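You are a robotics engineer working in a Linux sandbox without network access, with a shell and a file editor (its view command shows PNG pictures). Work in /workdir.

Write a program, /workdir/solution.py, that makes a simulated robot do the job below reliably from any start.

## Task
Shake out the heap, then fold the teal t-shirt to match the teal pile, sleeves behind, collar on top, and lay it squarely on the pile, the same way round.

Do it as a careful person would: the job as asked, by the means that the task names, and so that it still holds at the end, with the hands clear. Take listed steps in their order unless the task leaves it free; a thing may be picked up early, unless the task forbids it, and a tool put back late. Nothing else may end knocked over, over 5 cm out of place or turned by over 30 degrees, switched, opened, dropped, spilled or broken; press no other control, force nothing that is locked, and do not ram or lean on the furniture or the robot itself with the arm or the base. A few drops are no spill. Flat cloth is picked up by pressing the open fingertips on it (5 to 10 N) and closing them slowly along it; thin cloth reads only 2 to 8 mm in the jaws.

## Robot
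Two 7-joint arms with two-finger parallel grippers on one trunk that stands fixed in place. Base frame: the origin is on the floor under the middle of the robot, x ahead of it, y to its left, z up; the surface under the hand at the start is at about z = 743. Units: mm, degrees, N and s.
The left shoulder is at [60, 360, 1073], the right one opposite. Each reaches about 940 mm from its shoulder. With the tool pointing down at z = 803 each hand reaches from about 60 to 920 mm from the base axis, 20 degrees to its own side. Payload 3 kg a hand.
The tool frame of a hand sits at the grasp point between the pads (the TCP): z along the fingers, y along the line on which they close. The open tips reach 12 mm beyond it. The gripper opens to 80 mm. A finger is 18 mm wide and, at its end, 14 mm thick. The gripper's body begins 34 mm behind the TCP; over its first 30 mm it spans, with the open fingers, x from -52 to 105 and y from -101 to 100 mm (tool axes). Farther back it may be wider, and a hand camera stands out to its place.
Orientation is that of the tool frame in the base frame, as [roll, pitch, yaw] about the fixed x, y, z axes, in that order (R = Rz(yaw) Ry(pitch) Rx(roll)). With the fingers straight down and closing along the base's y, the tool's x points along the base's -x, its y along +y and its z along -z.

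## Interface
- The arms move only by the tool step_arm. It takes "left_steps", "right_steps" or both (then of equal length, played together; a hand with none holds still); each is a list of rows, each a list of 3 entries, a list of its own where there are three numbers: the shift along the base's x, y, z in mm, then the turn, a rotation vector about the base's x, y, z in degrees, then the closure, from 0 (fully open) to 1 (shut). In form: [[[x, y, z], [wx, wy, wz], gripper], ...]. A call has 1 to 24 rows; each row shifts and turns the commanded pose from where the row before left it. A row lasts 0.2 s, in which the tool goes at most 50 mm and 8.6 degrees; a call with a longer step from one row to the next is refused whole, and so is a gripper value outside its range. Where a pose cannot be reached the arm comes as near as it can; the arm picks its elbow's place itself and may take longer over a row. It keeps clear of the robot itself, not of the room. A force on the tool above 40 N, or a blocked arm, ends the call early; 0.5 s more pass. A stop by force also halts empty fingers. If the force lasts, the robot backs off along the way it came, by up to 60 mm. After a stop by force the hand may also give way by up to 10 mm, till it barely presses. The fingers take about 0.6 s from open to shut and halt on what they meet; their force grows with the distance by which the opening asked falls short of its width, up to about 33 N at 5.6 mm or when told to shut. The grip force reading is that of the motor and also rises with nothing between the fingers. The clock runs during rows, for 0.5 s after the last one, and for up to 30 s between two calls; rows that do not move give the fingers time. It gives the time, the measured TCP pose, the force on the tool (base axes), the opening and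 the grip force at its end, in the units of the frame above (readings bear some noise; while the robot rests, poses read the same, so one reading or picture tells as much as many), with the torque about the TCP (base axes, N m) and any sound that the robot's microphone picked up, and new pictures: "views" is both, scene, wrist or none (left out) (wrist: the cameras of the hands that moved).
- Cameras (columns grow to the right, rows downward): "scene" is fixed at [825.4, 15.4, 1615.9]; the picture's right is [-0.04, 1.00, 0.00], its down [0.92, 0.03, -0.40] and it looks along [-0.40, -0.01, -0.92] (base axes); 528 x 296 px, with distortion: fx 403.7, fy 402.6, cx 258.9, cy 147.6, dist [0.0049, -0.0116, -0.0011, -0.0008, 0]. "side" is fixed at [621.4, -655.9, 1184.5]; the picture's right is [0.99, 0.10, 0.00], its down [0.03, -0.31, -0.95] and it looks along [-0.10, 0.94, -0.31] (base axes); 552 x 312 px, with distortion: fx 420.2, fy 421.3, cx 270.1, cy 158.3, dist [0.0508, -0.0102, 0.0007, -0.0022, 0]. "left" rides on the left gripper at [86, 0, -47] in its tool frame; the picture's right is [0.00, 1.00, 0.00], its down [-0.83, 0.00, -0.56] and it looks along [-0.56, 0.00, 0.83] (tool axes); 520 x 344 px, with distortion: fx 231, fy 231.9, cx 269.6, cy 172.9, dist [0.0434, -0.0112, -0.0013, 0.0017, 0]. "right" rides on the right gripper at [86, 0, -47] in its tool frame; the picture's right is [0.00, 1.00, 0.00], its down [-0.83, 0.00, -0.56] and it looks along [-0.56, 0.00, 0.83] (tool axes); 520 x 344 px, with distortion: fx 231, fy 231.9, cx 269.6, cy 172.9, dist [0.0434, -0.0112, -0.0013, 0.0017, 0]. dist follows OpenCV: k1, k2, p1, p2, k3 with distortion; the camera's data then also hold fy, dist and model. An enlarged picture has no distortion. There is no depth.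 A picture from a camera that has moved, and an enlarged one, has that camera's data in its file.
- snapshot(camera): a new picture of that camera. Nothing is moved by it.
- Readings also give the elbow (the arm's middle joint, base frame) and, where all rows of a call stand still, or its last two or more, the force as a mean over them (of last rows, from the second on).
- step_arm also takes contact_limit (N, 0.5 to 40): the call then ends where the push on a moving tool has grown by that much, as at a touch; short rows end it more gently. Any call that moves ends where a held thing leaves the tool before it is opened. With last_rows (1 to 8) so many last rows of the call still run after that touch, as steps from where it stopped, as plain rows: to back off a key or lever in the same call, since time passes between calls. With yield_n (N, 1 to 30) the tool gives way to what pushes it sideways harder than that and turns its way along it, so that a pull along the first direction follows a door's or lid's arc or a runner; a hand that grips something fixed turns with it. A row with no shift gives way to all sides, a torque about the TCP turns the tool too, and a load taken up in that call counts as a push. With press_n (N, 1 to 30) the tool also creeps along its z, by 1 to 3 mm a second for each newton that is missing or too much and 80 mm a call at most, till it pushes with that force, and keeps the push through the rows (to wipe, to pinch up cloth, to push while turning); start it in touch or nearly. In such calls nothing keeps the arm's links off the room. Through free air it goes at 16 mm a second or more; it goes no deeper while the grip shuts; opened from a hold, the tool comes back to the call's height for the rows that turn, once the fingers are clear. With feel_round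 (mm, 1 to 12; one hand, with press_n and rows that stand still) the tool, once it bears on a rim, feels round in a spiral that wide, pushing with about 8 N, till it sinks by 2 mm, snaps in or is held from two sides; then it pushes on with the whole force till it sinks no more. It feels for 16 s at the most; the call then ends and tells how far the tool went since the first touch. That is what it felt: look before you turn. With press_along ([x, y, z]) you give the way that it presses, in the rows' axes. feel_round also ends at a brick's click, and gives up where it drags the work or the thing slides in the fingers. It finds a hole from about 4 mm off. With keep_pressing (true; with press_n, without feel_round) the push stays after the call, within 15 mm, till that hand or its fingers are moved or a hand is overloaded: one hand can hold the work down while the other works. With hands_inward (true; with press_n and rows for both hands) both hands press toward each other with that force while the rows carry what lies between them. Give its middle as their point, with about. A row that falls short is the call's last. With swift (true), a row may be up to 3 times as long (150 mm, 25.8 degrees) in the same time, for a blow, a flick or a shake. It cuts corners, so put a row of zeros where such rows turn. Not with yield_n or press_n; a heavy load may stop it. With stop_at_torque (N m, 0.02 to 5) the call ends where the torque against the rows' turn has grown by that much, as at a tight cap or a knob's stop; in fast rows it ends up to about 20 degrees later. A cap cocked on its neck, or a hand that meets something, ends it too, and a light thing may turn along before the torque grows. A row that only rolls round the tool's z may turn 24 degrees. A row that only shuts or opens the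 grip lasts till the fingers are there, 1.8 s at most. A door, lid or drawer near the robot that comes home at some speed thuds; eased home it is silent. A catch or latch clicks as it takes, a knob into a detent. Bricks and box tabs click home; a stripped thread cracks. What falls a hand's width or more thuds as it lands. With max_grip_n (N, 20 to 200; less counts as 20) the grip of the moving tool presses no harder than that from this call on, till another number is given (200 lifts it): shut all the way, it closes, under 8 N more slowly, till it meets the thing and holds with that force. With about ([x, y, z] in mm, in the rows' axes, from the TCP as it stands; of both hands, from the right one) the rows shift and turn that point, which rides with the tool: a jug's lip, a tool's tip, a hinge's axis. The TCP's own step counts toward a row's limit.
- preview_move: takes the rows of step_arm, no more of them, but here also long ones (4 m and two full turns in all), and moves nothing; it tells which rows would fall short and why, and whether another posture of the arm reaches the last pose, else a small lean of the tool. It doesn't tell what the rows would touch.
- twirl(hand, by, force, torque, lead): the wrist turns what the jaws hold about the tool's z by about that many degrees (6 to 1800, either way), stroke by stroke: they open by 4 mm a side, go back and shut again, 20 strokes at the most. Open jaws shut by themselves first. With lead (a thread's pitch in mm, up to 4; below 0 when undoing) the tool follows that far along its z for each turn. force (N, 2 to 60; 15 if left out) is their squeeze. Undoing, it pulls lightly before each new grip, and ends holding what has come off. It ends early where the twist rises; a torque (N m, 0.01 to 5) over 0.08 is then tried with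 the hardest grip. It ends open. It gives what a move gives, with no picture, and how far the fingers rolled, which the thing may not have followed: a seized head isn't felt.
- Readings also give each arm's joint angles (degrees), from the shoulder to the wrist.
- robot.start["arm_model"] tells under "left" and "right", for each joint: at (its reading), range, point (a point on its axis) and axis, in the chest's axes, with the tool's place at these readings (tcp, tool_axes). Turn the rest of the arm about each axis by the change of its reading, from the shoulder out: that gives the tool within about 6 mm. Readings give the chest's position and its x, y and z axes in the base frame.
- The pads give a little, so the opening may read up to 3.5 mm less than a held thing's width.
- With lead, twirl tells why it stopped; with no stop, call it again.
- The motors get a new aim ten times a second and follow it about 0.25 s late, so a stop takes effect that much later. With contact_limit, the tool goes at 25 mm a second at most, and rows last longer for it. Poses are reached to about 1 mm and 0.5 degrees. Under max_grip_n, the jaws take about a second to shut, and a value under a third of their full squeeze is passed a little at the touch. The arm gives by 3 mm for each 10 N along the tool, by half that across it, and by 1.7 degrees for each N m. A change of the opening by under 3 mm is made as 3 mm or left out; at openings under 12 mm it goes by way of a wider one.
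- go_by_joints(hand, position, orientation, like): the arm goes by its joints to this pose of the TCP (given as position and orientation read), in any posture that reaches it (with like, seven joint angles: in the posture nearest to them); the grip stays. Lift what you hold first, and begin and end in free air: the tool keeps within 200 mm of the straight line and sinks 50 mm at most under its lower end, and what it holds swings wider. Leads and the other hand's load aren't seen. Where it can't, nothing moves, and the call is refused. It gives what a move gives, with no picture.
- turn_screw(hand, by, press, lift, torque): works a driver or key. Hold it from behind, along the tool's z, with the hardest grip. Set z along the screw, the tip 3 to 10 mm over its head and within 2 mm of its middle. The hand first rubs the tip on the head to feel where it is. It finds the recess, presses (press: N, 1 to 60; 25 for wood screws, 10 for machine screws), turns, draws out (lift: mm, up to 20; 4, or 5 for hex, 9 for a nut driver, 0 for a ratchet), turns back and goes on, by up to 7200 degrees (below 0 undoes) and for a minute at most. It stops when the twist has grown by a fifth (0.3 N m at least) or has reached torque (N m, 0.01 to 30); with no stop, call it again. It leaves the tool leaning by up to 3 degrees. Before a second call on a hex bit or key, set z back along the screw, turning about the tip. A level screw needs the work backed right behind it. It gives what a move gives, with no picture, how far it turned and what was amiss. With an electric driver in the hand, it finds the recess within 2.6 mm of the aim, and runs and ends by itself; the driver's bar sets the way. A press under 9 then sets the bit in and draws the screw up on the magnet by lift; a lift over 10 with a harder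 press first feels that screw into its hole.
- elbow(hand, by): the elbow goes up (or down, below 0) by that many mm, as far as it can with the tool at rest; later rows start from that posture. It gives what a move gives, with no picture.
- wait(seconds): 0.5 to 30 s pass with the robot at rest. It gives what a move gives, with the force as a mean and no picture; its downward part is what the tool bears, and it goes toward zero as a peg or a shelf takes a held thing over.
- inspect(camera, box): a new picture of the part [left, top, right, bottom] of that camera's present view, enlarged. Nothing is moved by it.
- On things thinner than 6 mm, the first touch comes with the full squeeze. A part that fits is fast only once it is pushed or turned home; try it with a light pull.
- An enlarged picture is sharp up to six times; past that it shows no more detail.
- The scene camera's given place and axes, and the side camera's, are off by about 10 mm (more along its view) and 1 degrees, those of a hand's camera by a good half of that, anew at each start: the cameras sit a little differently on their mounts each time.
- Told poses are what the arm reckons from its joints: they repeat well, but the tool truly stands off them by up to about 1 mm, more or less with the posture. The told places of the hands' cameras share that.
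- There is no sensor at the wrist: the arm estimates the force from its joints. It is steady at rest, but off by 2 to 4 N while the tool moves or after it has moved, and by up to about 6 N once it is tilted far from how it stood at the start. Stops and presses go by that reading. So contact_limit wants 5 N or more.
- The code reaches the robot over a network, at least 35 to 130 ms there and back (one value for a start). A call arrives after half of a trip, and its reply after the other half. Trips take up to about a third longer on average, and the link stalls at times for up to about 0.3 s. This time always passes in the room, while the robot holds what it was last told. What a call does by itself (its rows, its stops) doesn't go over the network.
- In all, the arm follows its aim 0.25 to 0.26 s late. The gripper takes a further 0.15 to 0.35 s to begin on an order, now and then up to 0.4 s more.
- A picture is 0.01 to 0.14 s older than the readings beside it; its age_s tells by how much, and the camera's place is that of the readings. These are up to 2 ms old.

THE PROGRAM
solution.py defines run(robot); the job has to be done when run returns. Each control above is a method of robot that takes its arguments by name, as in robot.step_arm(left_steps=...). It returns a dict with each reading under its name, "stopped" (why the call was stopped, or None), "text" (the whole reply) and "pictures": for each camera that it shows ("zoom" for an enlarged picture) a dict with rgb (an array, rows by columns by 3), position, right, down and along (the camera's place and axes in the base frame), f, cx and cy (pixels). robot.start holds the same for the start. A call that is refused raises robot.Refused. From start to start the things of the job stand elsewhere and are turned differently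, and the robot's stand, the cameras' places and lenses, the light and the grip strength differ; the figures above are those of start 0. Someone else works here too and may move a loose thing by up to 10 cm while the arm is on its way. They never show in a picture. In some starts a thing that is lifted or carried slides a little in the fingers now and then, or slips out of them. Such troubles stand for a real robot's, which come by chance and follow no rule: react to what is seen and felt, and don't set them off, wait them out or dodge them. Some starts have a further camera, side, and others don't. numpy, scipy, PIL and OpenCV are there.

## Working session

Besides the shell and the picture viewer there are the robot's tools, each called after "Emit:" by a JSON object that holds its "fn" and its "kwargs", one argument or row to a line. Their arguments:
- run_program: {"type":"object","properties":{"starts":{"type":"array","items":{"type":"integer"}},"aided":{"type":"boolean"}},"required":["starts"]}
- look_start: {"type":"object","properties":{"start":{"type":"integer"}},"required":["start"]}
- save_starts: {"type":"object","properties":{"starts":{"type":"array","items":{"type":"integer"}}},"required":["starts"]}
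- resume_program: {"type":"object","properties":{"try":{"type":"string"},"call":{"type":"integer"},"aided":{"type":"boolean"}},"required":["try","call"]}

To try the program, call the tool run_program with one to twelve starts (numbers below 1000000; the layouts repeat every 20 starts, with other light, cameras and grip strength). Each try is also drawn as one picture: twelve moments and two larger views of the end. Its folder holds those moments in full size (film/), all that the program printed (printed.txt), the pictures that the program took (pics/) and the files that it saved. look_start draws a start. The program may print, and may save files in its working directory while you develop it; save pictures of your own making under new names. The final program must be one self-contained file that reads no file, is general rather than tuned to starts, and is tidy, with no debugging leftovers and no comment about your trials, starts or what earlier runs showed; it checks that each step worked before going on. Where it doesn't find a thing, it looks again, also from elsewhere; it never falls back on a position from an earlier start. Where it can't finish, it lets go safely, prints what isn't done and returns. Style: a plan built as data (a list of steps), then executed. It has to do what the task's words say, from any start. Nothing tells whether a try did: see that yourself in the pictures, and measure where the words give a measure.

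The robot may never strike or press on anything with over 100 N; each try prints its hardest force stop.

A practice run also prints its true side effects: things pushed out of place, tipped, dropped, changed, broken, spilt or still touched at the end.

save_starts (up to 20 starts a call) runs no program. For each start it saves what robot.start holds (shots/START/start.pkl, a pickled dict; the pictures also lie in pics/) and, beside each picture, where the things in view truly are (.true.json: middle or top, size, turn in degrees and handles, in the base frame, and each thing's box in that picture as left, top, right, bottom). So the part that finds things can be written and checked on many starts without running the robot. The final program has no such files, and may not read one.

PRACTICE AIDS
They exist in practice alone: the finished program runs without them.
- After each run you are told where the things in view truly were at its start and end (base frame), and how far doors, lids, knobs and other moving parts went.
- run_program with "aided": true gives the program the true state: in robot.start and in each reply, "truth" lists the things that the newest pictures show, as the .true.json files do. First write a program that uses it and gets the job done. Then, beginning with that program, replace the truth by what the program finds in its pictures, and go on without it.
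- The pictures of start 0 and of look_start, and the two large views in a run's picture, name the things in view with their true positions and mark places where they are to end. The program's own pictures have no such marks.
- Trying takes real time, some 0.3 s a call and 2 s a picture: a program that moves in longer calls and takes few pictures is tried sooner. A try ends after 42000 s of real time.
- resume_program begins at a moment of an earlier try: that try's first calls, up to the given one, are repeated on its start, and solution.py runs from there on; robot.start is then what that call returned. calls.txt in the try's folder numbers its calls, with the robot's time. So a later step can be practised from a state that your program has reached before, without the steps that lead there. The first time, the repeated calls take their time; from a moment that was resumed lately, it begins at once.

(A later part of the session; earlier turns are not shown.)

```bash
cd /workdir; wc -l dev/*.py; cat dev/mk.sh; cat dev/core.py
```

```text
   110 dev/b1.py
   116 dev/b2.py
   131 dev/b3.py
    46 dev/base.py
   119 dev/c1.py
    79 dev/cal0.py
   428 dev/core.py
   354 dev/core_old.py
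   116 dev/d1.py
    76 dev/d2.py
    33 dev/dbg.py
    15 dev/e1.py
    41 dev/e2.py
    28 dev/e3.py
     1 dev/ids.py
   401 dev/job.py
    30 dev/mock.py
     1 dev/model.py
   124 dev/moves.py
    15 dev/r1.py
   221 dev/sight.py
   496 dev/sol_b1.py
    33 dev/t1.py
    21 dev/t2.py
    34 dev/top.py
  3069 total
#!/bin/bash
# usage: mk.sh main.py [extra line]   |   mk.sh final
cd /workdir
if [ "$1" = final ]; then cat dev/core.py dev/moves.py dev/sight.py dev/job.py > solution.py
else (cat dev/core.py dev/moves.py dev/sight.py dev/job.py dev/ids.py dev/model.py dev/dbg.py dev/$1; echo "$2") > solution.py; fi
import itertools
import math
from dataclasses import dataclass, replace

import cv2
import numpy as np
from scipy import ndimage
from scipy.optimize import least_squares
from scipy.spatial.distance import cdist
from scipy.spatial.transform import Rotation
from scipy.stats import theilslopes

HANDS = ("left", "right")
SIDE = {"left": 1.0, "right": -1.0}
TABLE_Z = 743.0
PILE_Z = 782.0
TIP = 12.0
CELL = 2.0
GRID_X = np.arange(220.0, 1060.0, CELL)
GRID_Y = np.arange(-560.0, 640.0, CELL)
GRID = np.stack(np.meshgrid(GRID_X, GRID_Y, indexing="ij"), -1)
DOWN = np.diag([-1.0, 1.0, -1.0])
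ROWS_PER_CALL = 10


def vec(*values):
    return np.array(values, float)


def unit(v):
    return np.asarray(v, float) / np.maximum(np.linalg.norm(v, axis=-1, keepdims=True), 1e-9)


def norm(v):
    return float(np.linalg.norm(v))


def heading(v):
    return math.degrees(math.atan2(v[1], v[0]))


def towards(angle):
    return vec(math.cos(math.radians(angle)), math.sin(math.radians(angle)))


def across(v):
    return vec(-v[1], v[0])


def wrap(angle, middle=0.0, period=360.0):
    return middle + (angle - middle + period / 2) % period - period / 2


def at(xy, z):
    return vec(xy[0], xy[1], z)


def cell_of(xy):
    return (np.asarray(xy) - GRID[0, 0]) / CELL


def sample(image, xy):
    cells = cell_of(xy)
    return ndimage.map_coordinates(image, [cells[..., 0], cells[..., 1]], order=1, mode="nearest")


def disc(radius):
    size = 2 * int(round(radius / CELL)) + 1
    return cv2.getStructuringElement(cv2.MORPH_ELLIPSE, (size, size))


# ---------------------------------------------------------------- arms

def tool_matrix(yaw, lean):
    tilt = Rotation.from_rotvec(np.asarray(lean, float) @ [[0, 1, 0], [-1, 0, 0]], degrees=True)
    return (tilt * Rotation.from_euler("z", yaw, degrees=True)).as_matrix() @ DOWN


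@dataclass(frozen=True)
class Pose:
    """A hand's TCP, its turn about the vertical, its body's lean (degrees, in x and y) and jaw gap."""
    p: np.ndarray
    yaw: float = 0.0
    lean: tuple = (0.0, 0.0)
    gap: float = 80.0

    def matrix(self):
        return tool_matrix(self.yaw, self.lean)

    def blend(self, other, t):
        lean = np.array(self.lean) * (1 - t) + np.array(other.lean) * t
        return Pose(self.p * (1 - t) + other.p * t, self.yaw * (1 - t) + other.yaw * t,
                    tuple(lean), self.gap * (1 - t) + other.gap * t)

    def moved(self, *shift):
        return replace(self, p=self.p + vec(*shift))


HAND_BALLS = np.array([[0, 0, -8], [-8, -64, -66], [-8, -20, -66], [-8, 20, -66], [-8, 64, -66], [78, 0, -58],
                       [0, 0, -135], [0, 0, -195], [0, 0, -250]], float)
HAND_RADII = [22, 44, 44, 44, 44, 46, 54, 62, 62]
LEFT_RADII, RIGHT_RADII = np.array(HAND_RADII + [72, 88] + [102] * 5), np.array(HAND_RADII + [84, 90, 90, 86, 82, 82, 82])
HAND_CORNERS = np.array([[-52, 0, -34]] + [[x, side * y, z] for side in (1, -1) for x, y, z in
                                           [(-35, 101, -34), (35, 101, -34), (105, 25, -34), (105, 25, -70)]], float)
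ANY_LEAN = np.array([(x, y) for x in range(-56, 57, 8) for y in range(-56, 57, 8) if math.hypot(x, y) < 60], float)
UPPER_ARM, FOREARM, FULL_STRETCH = 326.6, 392.8, 700.0


@dataclass(frozen=True)
class Room:
    """What the arms keep clear of besides the table: the pile, and the wall at this y on the left."""
    pile: object = None
    wall: float = math.inf


def shoulder(hand):
    return vec(60, 360 * SIDE[hand], 1073)


def tool_points(model, angles):
    """The TCP and the ends of the tool's axes at these joint angles."""
    points = np.array(model["tcp"]) + 100 * np.vstack([np.zeros(3), model["tool_axes"]])
    for axis, point, change in reversed(list(zip(model["axis"], model["point"], np.subtract(angles, model["at"])))):
        points = Rotation.from_rotvec(np.array(axis) * change, degrees=True).apply(points - point) + point
    return points


def yaw_room(hand, pose):
    """Degrees left to the last wrist joint before its stop."""
    bearing = heading((pose.p - shoulder(hand))[:2])
    return 160 - abs(pose.yaw - bearing + 45 * SIDE[hand])


def arm_shapes(hand, pose, extra_leans, room):
    """For each extra lean: balls that cover the arm, the mm by which it overreaches or meets the room, and
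    how near the shoulder and the wrist come to their singular postures."""
    matrices = tool_matrix(pose.yaw, extra_leans + pose.lean)
    axis, root = matrices[:, :, 2], shoulder(hand)
    back = pose.p - 207 * axis
    wrist = back + 88 * unit(np.cross(axis, np.cross(root - back, axis)))
    stretch = np.linalg.norm(wrist - root, axis=1, keepdims=True)
    line, span = unit(wrist - root), np.minimum(stretch, UPPER_ARM + FOREARM - 1)
    along = (UPPER_ARM ** 2 - FOREARM ** 2 + span ** 2) / (2 * span)
    rise = np.sqrt(np.maximum(UPPER_ARM ** 2 - along ** 2, 0))
    elbow = root + along * line + rise * unit(vec(0, 0, 1) - line * line[:, 2:])
    links = [wrist + (elbow - wrist) * t for t in np.linspace(0, 1, 6)] + [(elbow + root) / 2]
    balls = np.hstack([pose.p + HAND_BALLS @ matrices.transpose(0, 2, 1), np.stack(links, 1)])
    corners = pose.p + HAND_CORNERS @ matrices.transpose(0, 2, 1)
    floor = np.where(room.pile is not None and room.pile.covers(corners[..., :2], 20), PILE_Z + 6, TABLE_Z + 10)
    trouble = np.maximum(stretch[:, 0] - FULL_STRETCH, 0) + np.maximum(floor - corners[..., 2], 0).max(1)
    ahead = unit(line[:, :2])
    pitch = [np.degrees(np.arctan2(-v[:, 2], (v[:, :2] * ahead).sum(1))) for v in (axis, wrist - elbow)]
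    strain = 0.5 * np.maximum(36 - (pitch[0] - pitch[1]), 0)
    if hand == "left":
        farthest = np.maximum(corners[..., 1].max(1) + 11, (balls[:, 6:10, 1] + LEFT_RADII[6:10]).max(1))
        trouble += np.maximum(farthest - room.wall, 0) + 0.4 * np.maximum(elbow[:, 1] - min(room.wall - 140, 400), 0)
        strain += 0.15 * np.maximum(130 - ((elbow - root)[:, :2] * ahead).sum(1), 0)
    return balls, trouble, strain


def can_reach(hand, pose):
    return arm_shapes(hand, pose, ANY_LEAN, Room())[1].min() < 8


def leant(poses, room, before=((0, 0), (0, 0)), choices=(ANY_LEAN, ANY_LEAN)):
    """Leans both hands till they reach and keep apart. Returns the poses, the added leans and the trouble left."""
    options = []
    for hand, last, extra in zip(HANDS, before, choices):
        balls, trouble, strain = arm_shapes(hand, poses[hand], extra, room)
        effort = strain + ((extra ** 2).sum(1) + 0.7 * ((extra - last) ** 2).sum(1)) / 400
        order = np.argsort(trouble + effort)[:90]
        options.append((extra[order], balls[order], trouble[order], effort[order]))
    for count in (1, 90):
        (extra_l, balls_l, trouble_l, effort_l), (extra_r, balls_r, trouble_r, effort_r) = (
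            [part[:count] for part in option] for option in options)
        gaps = cdist(balls_l.reshape(-1, 3), balls_r.reshape(-1, 3)).reshape(len(balls_l), len(LEFT_RADII), len(balls_r), -1)
        gaps = gaps - LEFT_RADII[:, None, None] - RIGHT_RADII
        clearance = gaps.min((1, 3))
        crowding = 0.2 * np.maximum(20 - clearance, 0) + 0.08 * np.maximum(90 - gaps[:, 8:, :, 8:].min((1, 3)), 0)
        if crowding[0, 0] == 0:
            break
    trouble = trouble_l[:, None] + trouble_r + np.maximum(8 - clearance, 0)
    effort = effort_l[:, None] + effort_r + crowding
    i, j = np.unravel_index(np.argmin(trouble + effort), trouble.shape)
    added = extra_l[i], extra_r[j]
    return ({hand: replace(poses[hand], lean=tuple(extra + poses[hand].lean)) for hand, extra in zip(HANDS, added)},
            added, float(trouble[i, j]))


def rows_through(start, waypoints, step, turn):
    """Poses of both hands, row by row, from start through the waypoints ({hand: Pose})."""
    rows = [start]
    for goal in waypoints:
        last, count = rows[-1], 1
        for hand in goal:
            angle = math.hypot(goal[hand].yaw - last[hand].yaw, norm(np.subtract(goal[hand].lean, last[hand].lean)))
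            count = max(count, math.ceil(norm(goal[hand].p - last[hand].p) / step), math.ceil(angle / turn))
        rows += [{hand: last[hand].blend(goal.get(hand, last[hand]), (i + 1) / count) for hand in HANDS}
                 for i in range(count)]
    return rows[1:]


def cleared(rows, room):
    """The rows with the leans that they need, and the worst trouble that is left in them."""
    path, added, worst = [], np.zeros((2, 2)), 0.0
    for poses in rows:
        poses, added, trouble = leant(poses, room, added)
        path.append(poses)
        worst = max(worst, trouble + sum(max(-yaw_room(hand, poses[hand]), 0) for hand in HANDS))
    return path, worst


class Arms:
    """Plays waypoints, each {hand: Pose}, as rows of step_arm."""

    def __init__(self, robot):
        self.robot = robot
        self.reply, self.room = robot.start, Room()
        self.pose = {hand: self.measured(hand, 0.0, self.opening(hand)) for hand in HANDS}

    def opening(self, hand):
        return float(self.reply[hand + "_opening"])

    def force(self, hand):
        return np.array(self.reply[hand + "_force"], float)

    def wait(self, seconds):
        self.reply = self.robot.wait(seconds=seconds)

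    def measured(self, hand, near_yaw, gap):
        matrix = Rotation.from_euler("xyz", self.reply[hand + "_orientation"], degrees=True).as_matrix()
        up = -matrix[:, 2]
        lean = unit(up[:2]) * math.degrees(math.acos(min(up[2], 1.0)))
        turn = DOWN @ tool_matrix(0.0, lean).T @ matrix @ DOWN
        return Pose(np.array(self.reply[hand + "_position"], float), wrap(heading(turn[:2, 0]), near_yaw),
                    tuple(lean), gap)

    def go(self, *waypoints, step=48.0, exact=False, **options):
        """Moves through the waypoints, leaning the hands where needed. Returns why it was stopped, or None."""
        most, most_turn = (149.0, 25.0) if options.get("swift") else (49.5, 8.3)
        path = rows_through(self.pose, waypoints, step, 0.8 * most_turn)
        if not exact:
            path = rows_through(self.pose, cleared(path, self.room)[0], most, most_turn)
        hands = [hand for hand in HANDS if not exact or any(hand in point for point in waypoints)]
        shortfalls = 0
        while path:
            rows = path[:math.ceil(len(path) / math.ceil(len(path) / ROWS_PER_CALL))]
            if not exact and rows[-1]["left"].p[1] > max(self.pose["left"].p[1] + 40, 130):
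                _, tilt, twist = self.reply["left_joint angles"][:3]
                self.untwist("left", 12 if tilt * twist > 0 else 45)
            stopped = self.play(hands, rows, options)
            if stopped:
                return stopped
            away = [max(norm(self.pose[hand].p - row[hand].p) for hand in hands) for row in rows]
            done = len(rows) if away[-1] < 15 or "press_n" in options else int(np.argmin(away)) + 1
            shortfalls += done < len(rows)
            if shortfalls > 3:
                return "the arms fall short"
            path = rows_through(self.pose, path[done:], most, most_turn)
        return None

    def untwist(self, hand, allowed, twist=0.0):
        """Takes the twist out of an upper arm, so that its elbow stands upright; the hand ends where it is."""
        angles, model = np.array(self.reply[hand + "_joint angles"]), self.robot.start["arm_model"][hand]
        if abs(angles[2] - twist) <= allowed and abs(angles[4]) < 110 and angles[5] > 5:
            return
        bearing, goal = heading(self.pose[hand].p - shoulder(hand)), tool_points(model, angles)
        guess = [-SIDE[hand] * bearing, 20, 0, 100, 0, 80, SIDE[hand] * (self.pose[hand].yaw - bearing)]
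        like = least_squares(lambda q: np.r_[(tool_points(model, q) - goal).ravel(), q[2] - twist], guess).x
        try:
            self.reply = self.robot.go_by_joints(hand=hand, position=self.reply[hand + "_position"],
                                                 orientation=self.reply[hand + "_orientation"], like=like.tolist())
        except self.robot.Refused:
            self.reply = self.robot.elbow(hand=hand, by=120)

    def play(self, hands, path, options):
        steps = {}
        for hand in hands:
            poses = [self.pose[hand]] + [row[hand] for row in path]
            steps[hand + "_steps"] = [
                [(b.p - a.p).round(3).tolist(),
                 Rotation.from_matrix(b.matrix() @ a.matrix().T).as_rotvec(degrees=True).round(4).tolist(),
                 float(np.clip(1 - b.gap / 80, 0, 1))] for a, b in zip(poses, poses[1:])]
        self.reply = self.robot.step_arm(**steps, **options)
        stopped = self.reply["stopped"]
        for hand in hands:
            told = path[-1][hand]
            found = self.measured(hand, (told.yaw + self.pose[hand].yaw) / 2, told.gap)
            astray = stopped or "press_n" in options or norm(found.p - told.p) > 4
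            self.pose[hand] = found if astray else told.blend(found, 0.4)
        return stopped


# ---------------------------------------------------------------- cameras

class View:
    """One picture of a hand camera, with the camera's corrected place."""

    def __init__(self, picture, hand, mount):
        self.rgb, self.hand = picture["rgb"], hand
        self.told_place = np.array(picture["position"], float)
        axes = np.array([picture["right"], picture["down"], picture["along"]], float).T
        self.told_axes = Rotation.from_matrix(axes).as_matrix()
        self.lens = np.array([[picture["f"], 0, picture["cx"]],
                              [0, picture.get("fy", picture["f"]), picture["cy"]], [0, 0, 1]], float)
        self.dist = np.array(picture.get("dist", np.zeros(5)), float)
        self.remount(mount)

    def remount(self, mount):
        self.place = self.told_place + self.told_axes @ mount[:3]
        self.axes = self.told_axes @ Rotation.from_rotvec(mount[3:], degrees=True).as_matrix()

    def project(self, points):
        local = (points - self.place) @ self.axes
        x, y = np.moveaxis(local[..., :2] / np.maximum(local[..., 2:], 1e-3), -1, 0)
        k1, k2, p1, p2, k3 = self.dist
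        r = np.minimum(x * x + y * y, 3.0)
        gain = 1 + r * (k1 + r * (k2 + r * k3))
        u = x * gain + 2 * p1 * x * y + p2 * (r + 2 * x * x)
        v = y * gain + 2 * p2 * x * y + p1 * (r + 2 * y * y)
        return np.stack([u * self.lens[0, 0] + self.lens[0, 2], v * self.lens[1, 1] + self.lens[1, 2]], -1)

    def directions(self, pixels):
        flat = cv2.undistortPoints(np.asarray(pixels, float).reshape(-1, 1, 2), self.lens, self.dist).reshape(-1, 2)
        rays = np.c_[flat, np.ones(len(flat))]
        return rays / np.linalg.norm(rays, axis=1, keepdims=True)

    def unhidden(self):
        """The part of the picture that the hand's own open fingers leave free."""
        rows, columns = np.indices(self.rgb.shape[:2])
        x, y = (columns - self.lens[0, 2]) / self.lens[0, 0], (rows - self.lens[1, 2]) / self.lens[1, 1]
        return ~((y > 0.24) & (abs(x) > 0.27) & (abs(x) < 0.72 + 1.2 * (y - 0.24)))

    def from_above(self, image, z, outside=0):
        pixels = self.project(np.dstack([GRID, np.full(GRID.shape[:2], z)])).astype(np.float32)
        return cv2.remap(image, pixels[..., 0], pixels[..., 1], cv2.INTER_LINEAR, borderValue=outside)

    def tealness(self):
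        rgb = self.rgb.astype(np.float32)
        return (rgb[..., 1] - rgb[..., 0]) / (rgb[..., 1] + rgb[..., 0] + 20)


def fit_mounts(views):
    """How each camera sits on its hand: rays to the same feature have to meet."""
    sift = cv2.SIFT_create(1200, contrastThreshold=0.015)
    features = []
    for view in views:
        points, looks = sift.detectAndCompute(cv2.cvtColor(view.rgb, cv2.COLOR_RGB2GRAY), view.unhidden().astype(np.uint8))
        if len(points) > 10:
            features.append((view, view.directions([point.pt for point in points]), looks))
    pairs = []
    for (a, rays_a, looks_a), (b, rays_b, looks_b) in itertools.combinations(features, 2):
        good = [m for m, n in cv2.BFMatcher().knnMatch(looks_a, looks_b, k=2) if m.distance < 0.75 * n.distance]
        if len(good) > 3:
            pairs.append((a, b, rays_a[[m.queryIdx for m in good]], rays_b[[m.trainIdx for m in good]]))

    def meetings(mounts):
        for view in views:
            view.remount(mounts.reshape(2, 6)[HANDS.index(view.hand)])
        gaps, heights = [], []
        for a, b, rays_a, rays_b in pairs:
            rays_a, rays_b, base = rays_a @ a.axes.T, rays_b @ b.axes.T, b.place - a.place
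            normal = np.cross(rays_a, rays_b)
            size = np.linalg.norm(normal, axis=1) + 1e-9
            gaps.append(normal @ base / size)
            heights.append(a.place[2] + rays_a[:, 2] * (np.cross(base, rays_b) * normal).sum(1) / size ** 2)
        return np.concatenate(gaps), np.concatenate(heights)

    mounts, spread = np.zeros(12), np.tile([5, 5, 8, 0.5, 0.5, 0.5], 2)
    for gate in (20, 6, 3) if pairs else ():
        gaps, heights = meetings(mounts)
        keep = (abs(gaps) < gate) & (abs(heights - TABLE_Z - 40) < 110)
        mounts = least_squares(lambda m: np.r_[meetings(m)[0][keep], m / spread], mounts, loss="soft_l1").x
    for view in views:
        view.remount(mounts.reshape(2, 6)[HANDS.index(view.hand)])
    return dict(zip(HANDS, mounts.reshape(2, 6)))


def teal_map(views, z):
    """Cells of the plane at height z that every camera which sees them finds covered with teal cloth."""
    seen = np.zeros(GRID.shape[:2], bool)
    covered = np.ones(GRID.shape[:2], bool)
    for view in views:
        teal = view.tealness()
        inside = ndimage.binary_fill_holes(teal > 0.08)
        teal = np.where(inside, np.maximum(teal, 0.12), teal).astype(np.float32)
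        free = view.from_above(view.unhidden().astype(np.float32), z) > 0.99
        covered &= ~free | (view.from_above(teal, z) > 0.08)
        seen |= free
    return cv2.morphologyEx((covered & seen).astype(np.uint8), cv2.MORPH_OPEN, disc(2)).astype(bool)


def blobs(mask, least_area=4000):
    labels, count = ndimage.label(mask)
    found = [ndimage.binary_fill_holes(labels == i) for i in range(1, count + 1)
             if (labels == i).sum() * CELL ** 2 > least_area]
    return sorted(found, key=np.sum, reverse=True)


def outline(mask):
    contours, _ = cv2.findContours(mask.astype(np.uint8), cv2.RETR_EXTERNAL, cv2.CHAIN_APPROX_NONE)
    cells = max(contours, key=len)[:, 0]
    return GRID[cells[:, 1], cells[:, 0]]


@dataclass
class Tip:
    """A corner of an outline: where it is, which way it points, and the share of cloth round it."""
    xy: np.ndarray
    out: np.ndarray
    filled: float


def tips_of(mask, radius=26.0):
    kernel = disc(radius).astype(np.float32)
    kernel /= kernel.sum()
    image = mask.astype(np.float32)
    edge = outline(mask)
    share = cv2.filter2D(image, -1, kernel)
    filled = sample(share, edge)
    middle = np.stack([sample(cv2.filter2D(image * GRID[..., i].astype(np.float32), -1, kernel), edge)
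                       for i in range(2)], -1) / filled[:, None]
    sharpest = ndimage.minimum_filter1d(filled, 25, mode="wrap")
    found = []
    for i in np.flatnonzero((filled <= sharpest) & (filled < 0.45)):
        if all(norm(edge[i] - tip.xy) > 15 for tip in found):
            found.append(Tip(edge[i], unit(edge[i] - middle[i]), float(filled[i])))
    return found
```

```bash
cd /workdir; cat dev/moves.py
```

```text
# ---------------------------------------------------------------- two-handed moves

@dataclass(frozen=True)
class Grip:
    """A pinch: its place, the headings of the cloth's edge from it and of the line of closing, the jaws' gap,
    the height of the layers, the hand's lean, and by how much more it may lean sideways."""
    xy: np.ndarray
    out: float
    closing: float
    gap: float
    thick: float = 7.0
    lean: tuple = (0.0, 0.0)
    most_lean: float = 24.0

    def pose(self, half_turns):
        return Pose(at(self.xy, TABLE_Z + TIP + self.thick), wrap(self.closing - 90, 0, 180) + 180 * half_turns,
                    self.lean, self.gap)


@dataclass(frozen=True)
class Hold:
    """Both hands on one cloth: the point between them, the heading from the right one to the left, their distance,
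    their turns against that heading, and how far the left and the right one lean outward."""
    middle: np.ndarray
    line: float
    span: float
    twists: dict
    splay: tuple = (0.0, 0.0)

    @classmethod
    def of(cls, poses):
        left, right = (poses[hand].p for hand in HANDS)
        line = wrap(heading(left - right), 90)
        return cls((left + right) / 2, line, norm((left - right)[:2]), {hand: poses[hand].yaw - line for hand in HANDS})

    def poses(self):
        outward = {hand: SIDE[hand] * towards(self.line) for hand in HANDS}
        return {hand: Pose(self.middle + at(outward[hand] * self.span / 2, 0), self.line + self.twists[hand],
                           tuple(outward[hand] * splay), 0.0) for hand, splay in zip(HANDS, self.splay)}

    def to(self, xy, z, **changes):
        return replace(self, middle=at(xy, z), **changes)

    def way_to(self, goal):
        """Waypoints on which the hands keep their distance while the line between them turns."""
        count = 1 + int(abs(goal.line - self.line) // 20)
        return [Hold(self.middle + (goal.middle - self.middle) * t, self.line + (goal.line - self.line) * t,
                     self.span + (goal.span - self.span) * t,
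                     {hand: self.twists[hand] * (1 - t) + goal.twists[hand] * t for hand in HANDS}, goal.splay).poses()
                for t in np.arange(1, count + 1) / count]


def choose_pinch(options, route, room):
    """Which of the options ({hand: Grip}) to take, and which way round, so that the route after it can be followed."""
    plans = []
    for taken in options:
        for half_turns in itertools.product((-1, 0, 1), repeat=len(taken)):
            pinch = {hand: taken[hand].pose(turns) for hand, turns in zip(taken, half_turns)}
            waypoints = route(pinch, taken)
            if min(yaw_room(hand, point[hand]) for point in [pinch] + waypoints for hand in point) < 0:
                continue
            sideways = [np.outer(np.linspace(-1, 1, 13) * taken[hand].most_lean, towards(taken[hand].closing + 90))
                        if hand in taken else ANY_LEAN for hand in HANDS]
            start, _, trouble = leant({**PARKED, **pinch}, room, choices=sideways)
            path, worst = cleared(rows_through(start, waypoints, 130, 45), room)
            leans = np.mean([norm(poses[hand].lean) for poses in [start] + path for hand in HANDS])
            turning = sum(abs(pinch[hand].yaw) for hand in pinch)
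            plans.append((max(trouble, worst), 0.1 * leans + 0.003 * turning, {hand: start[hand] for hand in taken}, taken))
    if not plans:
        return math.inf, None, None
    trouble, _, pinch, taken = min(plans, key=lambda plan: plan[0] + plan[1])
    return trouble, pinch, taken


PARKED = {hand: Pose(vec(600, 300 * SIDE[hand], 1130), 0, (24, 0)) for hand in HANDS}


def tips_outward(hold, taken):
    """The hold in which both pinched tips point away from each other."""
    return replace(hold, twists={hand: hold.twists[hand] + wrap(hold.line + 90 - 90 * SIDE[hand] - taken[hand].out)
                                 for hand in HANDS})


def laying(hold, start, end, top=1185.0, bow=1.0, count=7):
    """Waypoints that lower hanging cloth onto the table while they draw it from start to end. With a bow above 1
    the hands run ahead before they sink, which keeps the trailing end straight."""
    way, low = end - start - 35 * unit(end - start), TABLE_Z + 50
    holds = [hold.to(start + t * way, top + (low - top) * t ** bow, span=hold.span * (1 - 0.03 * t))
             for t in np.arange(1, count + 1) / count]
    return [hold.poses() for hold in [hold.to(start, 1185)] + holds + [holds[-1].to(end, TABLE_Z + 27)]]


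def folding(pinch, targets, lean):
    """Waypoints that carry each pinched point over in an arch to its target, where the hands end with this lean."""
    waypoints = []
    for t in (0.12, 0.3, 0.5, 0.7, 0.88, 1.0):
        waypoints.append({})
        for hand, pose in pinch.items():
            way = targets[hand] - pose.p
            rise = way[2] * t ** 0.5 + 0.35 * norm(way) * math.sin(math.pi * t) ** 0.8
            waypoints[-1][hand] = Pose(pose.p + at(way * t, rise), pose.yaw, tuple(np.multiply(pose.lean, 1 - t) + lean * t), 0.0)
    return waypoints


LEAD, END_Z, SWING, TOUCH = 88, 32, (110, 40), 24


def landing(hold, room, length, aside, far_aside):
    """Waypoints that set a hanging shirt's collar on the far end of the pile and draw its fold to the near end.
    Where the right hand cannot reach far enough, a longer run-up swings the collar out."""
    def poses(ahead, height, shift=0.0):
        return hold.to(room.pile.point(ahead, aside + shift), PILE_Z + height).poses()

    touch = length - TOUCH
    lead = next((ahead for ahead in range(LEAD, 20, -4) if can_reach("right", poses(ahead, touch, far_aside - aside - 5)["right"])), 20)
    run, shift, bulge = (np.interp(lead, (55, LEAD), values) for values in (SWING, (-11, -1), (33, 28)))
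    shift, end = shift + far_aside - aside, bulge - length / 2
    far = leant(poses(lead, touch, shift), room)[0]
    run_up = [{hand: pose.moved(*(-back * room.pile.along), up) for hand, pose in far.items()}
              for back, up in ((run, 55), (run / 2, 50), (0, 42), (0, 0))]
    draw = np.linspace((lead - 25, touch - 38, shift), (end + 22, END_Z + 20, 0), 4)
    return run_up + [poses(*point) for point in draw] + [poses(end, END_Z)]
```

```bash
cd /workdir; cat dev/sight.py
```

```text
# ---------------------------------------------------------------- what the pictures show

class Trouble(Exception):
    pass


class OutOfReach(Trouble):
    pass


@dataclass(frozen=True)
class Frame:
    """A place on the table and a direction; `along` points from the hem's end to the collar's."""
    origin: np.ndarray
    along: np.ndarray

    def point(self, ahead, aside):
        return self.origin + ahead * self.along + aside * across(self.along)

    def local(self, xy):
        return (xy - self.origin) @ self.along, (xy - self.origin) @ across(self.along)


@dataclass(frozen=True)
class Box(Frame):
    """A rectangle about its middle."""
    length: float
    width: float

    @classmethod
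    def round(cls, mask, rough_along=(1.0, 0.0)):
        middle, size, angle = cv2.minAreaRect(outline(mask).astype(np.float32))
        quarter = int(np.argmax([towards(angle + 90 * i) @ rough_along for i in range(4)]))
        return cls(vec(*middle), towards(angle + 90 * quarter), size[quarter % 2] + CELL, size[1 - quarter % 2] + CELL)

    def covers(self, xy, margin=0.0):
        ahead, aside = self.local(xy)
        return (abs(ahead) < self.length / 2 + margin) & (abs(aside) < self.width / 2 + margin)

    def extent_in_y(self):
        half = (abs(self.along[1]) * self.length + abs(self.along[0]) * self.width) / 2
        return self.origin[1] - half, self.origin[1] + half


def closed(mask, radius):
    return cv2.morphologyEx(mask.astype(np.uint8), cv2.MORPH_CLOSE, disc(radius)).astype(bool)


def opened(mask, radius):
    return cv2.morphologyEx(mask.astype(np.uint8), cv2.MORPH_OPEN, disc(radius)).astype(bool)


def hull_of(mask):
    corners = cv2.convexHull(np.argwhere(mask)[:, ::-1].astype(np.int32))
    return cv2.fillConvexPoly(np.zeros(mask.shape, np.uint8), corners, 1).astype(bool)


def yellow_map(views, z):
    found = np.zeros(GRID.shape[:2], bool)
    for view in views:
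        rgb = view.rgb.astype(np.float32)
        warm = rgb[..., :2].min(-1)
        found |= view.from_above((warm - rgb[..., 2]) / (warm + rgb[..., 2] + 20) * view.unhidden(), z) > 0.37
    return opened(found, 4)


def petal_map(views, z):
    """Cells that no camera finds teal."""
    found = np.ones(GRID.shape[:2], bool)
    for view in views:
        found &= (view.from_above(view.unhidden().astype(np.float32), z) < 0.99) | (view.from_above(view.tealness(), z) < 0.05)
    return found


def find_pile(views):
    """The teal thing with a flower that fills its rectangle best. The flower lies at the end opposite the collar."""
    yellow, found = yellow_map(views, PILE_Z - 12), []
    for blob in blobs(closed(teal_map(views, PILE_Z - 12), 12), 15000):
        flower = yellow & Box.round(blob).covers(GRID)
        if flower.sum() > 150:
            box = Box.round(blob, Box.round(blob).origin - GRID[flower].mean(0))
            found.append((hull_of(blob).sum() / (box.length * box.width), box))
    return max(found, key=lambda entry: entry[0])[1] if found else None


def find_wall(views, pile):
    """The y at which the table meets the wall: the sharpest change of brightness beyond the pile."""
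    rows, changes, corner = abs(GRID_X - pile.origin[0]) < 200, [], pile.extent_in_y()[1]
    for view in views:
        shade = np.log(view.from_above(view.rgb, TABLE_Z - 3)[rows].sum(-1) + 30.0)
        free = view.from_above(view.unhidden().astype(np.float32), TABLE_Z - 3)[rows] > 0.99
        changes.append(np.where(free[:, 4:] & free[:, :-4], shade[:, 4:] - shade[:, :-4], np.nan))
    changes, places = np.vstack(changes), GRID_Y[2:-2]
    change = abs(np.nansum(changes, 0)) / np.maximum(np.isfinite(changes).sum(0), 100) * (places > corner + 6)
    return float(places[np.argmax(change)]) if change.max() > 0.55 else corner + 60


def stitch_depth(views, a, b, inward):
    """By how many per cent a line of stitches, a little inside the edge from a to b, darkens the cloth."""
    points = a + np.linspace(0.0, 1.0, 30)[:, None, None] * (b - a) + np.arange(-24.0, 45.0)[:, None] * inward
    deepest = 0.0
    for view in views:
        pixels = view.project(np.dstack([points, np.full(points.shape[:2], TABLE_Z + 3)])).astype(np.float32)
        free, teal, green = (cv2.remap(image.astype(np.float32), pixels[..., 0], pixels[..., 1], cv2.INTER_LINEAR)
                             for image in (view.unhidden(), view.tealness(), view.rgb[..., 1]))
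        seen = free.min(1) > 0.99
        if seen.sum() >= 15:
            edge = np.argmax(teal[seen] > 0.5 * np.median(teal[seen, -15:]), 1)
            edge = np.clip(ndimage.median_filter(edge, 5), 0, 42)
            profile = np.median(np.take_along_axis(np.log(green[seen] + 5), edge[:, None] + np.arange(26), 1), 0)
            deepest = max(deepest, 100 * (np.minimum(profile[5:14], profile[15:24]) - profile[10:19]).max())
    return deepest


class Sight:
    """The shirt as the hand cameras show it from above."""

    def __init__(self, views, mask, pile):
        self.views, self.mask = views, mask
        self.cells, self.shape = GRID[mask], closed(mask, 16)
        self.pile, self.tips = pile, tips_of(self.shape)
        self.flower = GRID[yellow_map(views, TABLE_Z + 3) & hull_of(mask)]

    @classmethod
    def of(cls, views, pile):
        """The shirt, unless all but a little of it lies on the pile or out of view."""
        found = blobs(closed(teal_map(views, TABLE_Z + 3) & ~pile.covers(GRID, 22), 8), 12000)
        return cls(views, found[0], pile) if found and opened(found[0], 30).any() else None

    def innermost(self):
        return GRID[np.unravel_index(np.argmax(ndimage.distance_transform_edt(self.mask)), self.mask.shape)]

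    def flank(self, frame, side, ahead, window=8.0):
        """How far the cloth reaches to one side of the frame's axis there."""
        along, aside = frame.local(self.cells)
        return (side * aside[abs(along - ahead) < window]).max(initial=0.0) + CELL / 2

    def end(self, frame, way, aside, window=8.0):
        """Where the cloth ends along the frame's axis, forward (way 1) or backward (-1)."""
        along, sideways = frame.local(self.cells)
        near = abs(sideways - aside) < window
        return way * ((way * along[near if near.any() else ...]).max() + CELL / 2)

    def corner(self, frame, side, from_end, from_side):
        """The point that lies so far inside the cloth's backward end and its side."""
        end = self.end(frame, -1, side * (self.flank(frame, side, self.end(frame, -1, 0) + 40) - 20), 12)
        aside = side * (self.flank(frame, side, end + from_end, 5) - from_side)
        return frame.point(self.end(frame, -1, aside, 5) + from_end, aside)

    def hem(self):
        """The middle of the hem and the way into the shirt, if the hem lies open."""
        edge, found = outline(self.shape), []
        for a, b in itertools.combinations(self.tips, 2):
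            width = norm(a.xy - b.xy)
            bulge = cdist(np.linspace(a.xy, b.xy, 20), edge).min(1).max()
            if 250 < width < 340 and bulge < 22:
                inward = across(unit(a.xy - b.xy))
                frame = Frame((a.xy + b.xy) / 2, inward * np.sign(inward @ (self.cells.mean(0) - a.xy)))
                square = max(abs(self.flank(frame, side, ahead) - width / 2) for side in (1, -1) for ahead in (50, 100, 150))
                stitches = min(stitch_depth(self.views, frame.origin, frame.point(0, aside), frame.along) for aside in (115, -115))
                found.append((stitches + 4 * (square < 25) + (width > 280), frame))
        score, frame = max(found, key=lambda entry: entry[0], default=(0, None))
        return frame if score > 4.5 else None

    def face_up(self, hem):
        ahead, aside = hem.local(self.flower)
        if ((abs(ahead - 240) < 70) & (abs(aside) < 90)).sum() > 230:
            return True
        ahead, aside = hem.local(GRID[petal_map(self.views, TABLE_Z + 3) & ndimage.binary_erosion(self.mask, iterations=4)])
        return ((abs(ahead - 205) < 30) & (abs(aside) < 90) & (ahead < self.end(hem, 1, 0, 40) - 70)).sum() > 30

    def spine(self, hem):
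        """The line midway between the body's sides."""
        aheads = np.arange(30.0, 200.0, 8.0)
        middles = [(self.flank(hem, 1, s, 4) - self.flank(hem, -1, s, 4)) / 2 for s in aheads]
        slope, start = theilslopes(middles, aheads, method="joint")[:2]
        return Frame(hem.point(0, start), unit(hem.along + slope * across(hem.along)))

    def sleeve(self, frame, side):
        """The sleeve's outermost tip."""
        along, aside = frame.local(self.cells)
        xy = self.cells[np.argmax(np.where(along > 200, side * aside + 0.35 * along, -np.inf))]
        return Tip(xy, unit(xy - self.cells[np.linalg.norm(self.cells - xy, axis=1) < 35].mean(0)), 0.0)

    def spread(self, spine, side):
        """Whether that side of the body and its sleeve lie spread out."""
        return (min(self.flank(spine, side, ahead) for ahead in (60, 130, 200)) > 138
                and self.flank(spine, side, 310, 80) > 176)

    def open_pairs(self):
        """Tips to lift a shirt by that lies open but rumpled: both sleeves, or the ends of its only spread side."""
        hem = self.hem()
        spine = hem and self.spine(hem)
        sides = [side for side in (1, -1) if hem and self.spread(spine, side)]
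        tips = [self.sleeve(spine, side) for side in sides]
        if len(sides) == 1:
            tips.append(Tip(self.corner(spine, sides[0], 0, 0), unit(sides[0] * across(spine.along) - spine.along), 0.0))
        return [tips] if tips and all(map(self.in_the_open, tips)) else []

    def tip_pairs(self, held_before, far_apart):
        """Pairs of tips to lift by, the best first. A tip that hung lowest goes well with one that was held."""
        def worth(pair):
            apart = norm(pair[0].xy - pair[1].xy)
            plain = (apart if far_apart or len(held_before) < 2 else -abs(apart - 300)) - 250 * (pair[0].filled + pair[1].filled)
            if len(held_before) < 2:
                return plain
            line = Frame(held_before[0], unit(held_before[1] - held_before[0]))
            old, new = sorted(pair, key=lambda tip: abs(line.local(tip.xy)[1]))
            if apart < 170 or min(norm(old.xy - xy) for xy in held_before) > 55:
                return plain - 1000
            return plain + 3 * abs(line.local(new.xy)[1])

        edge = outline(self.shape)
        flanks = [Tip(edge[np.argmax(side * edge[:, 1])], vec(0, side), 0.5) for side in (1, -1)]
        pairs = sorted(itertools.combinations(filter(self.in_the_open, self.tips), 2), key=worth, reverse=True)
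        return pairs[:4] + [flanks] * all(map(self.in_the_open, flanks))

    def in_the_open(self, tip):
        return tip.xy[0] < 860 and -420 < tip.xy[1] < self.pile.origin[1] - 70 and not self.pile.covers(tip.xy, 25)
```

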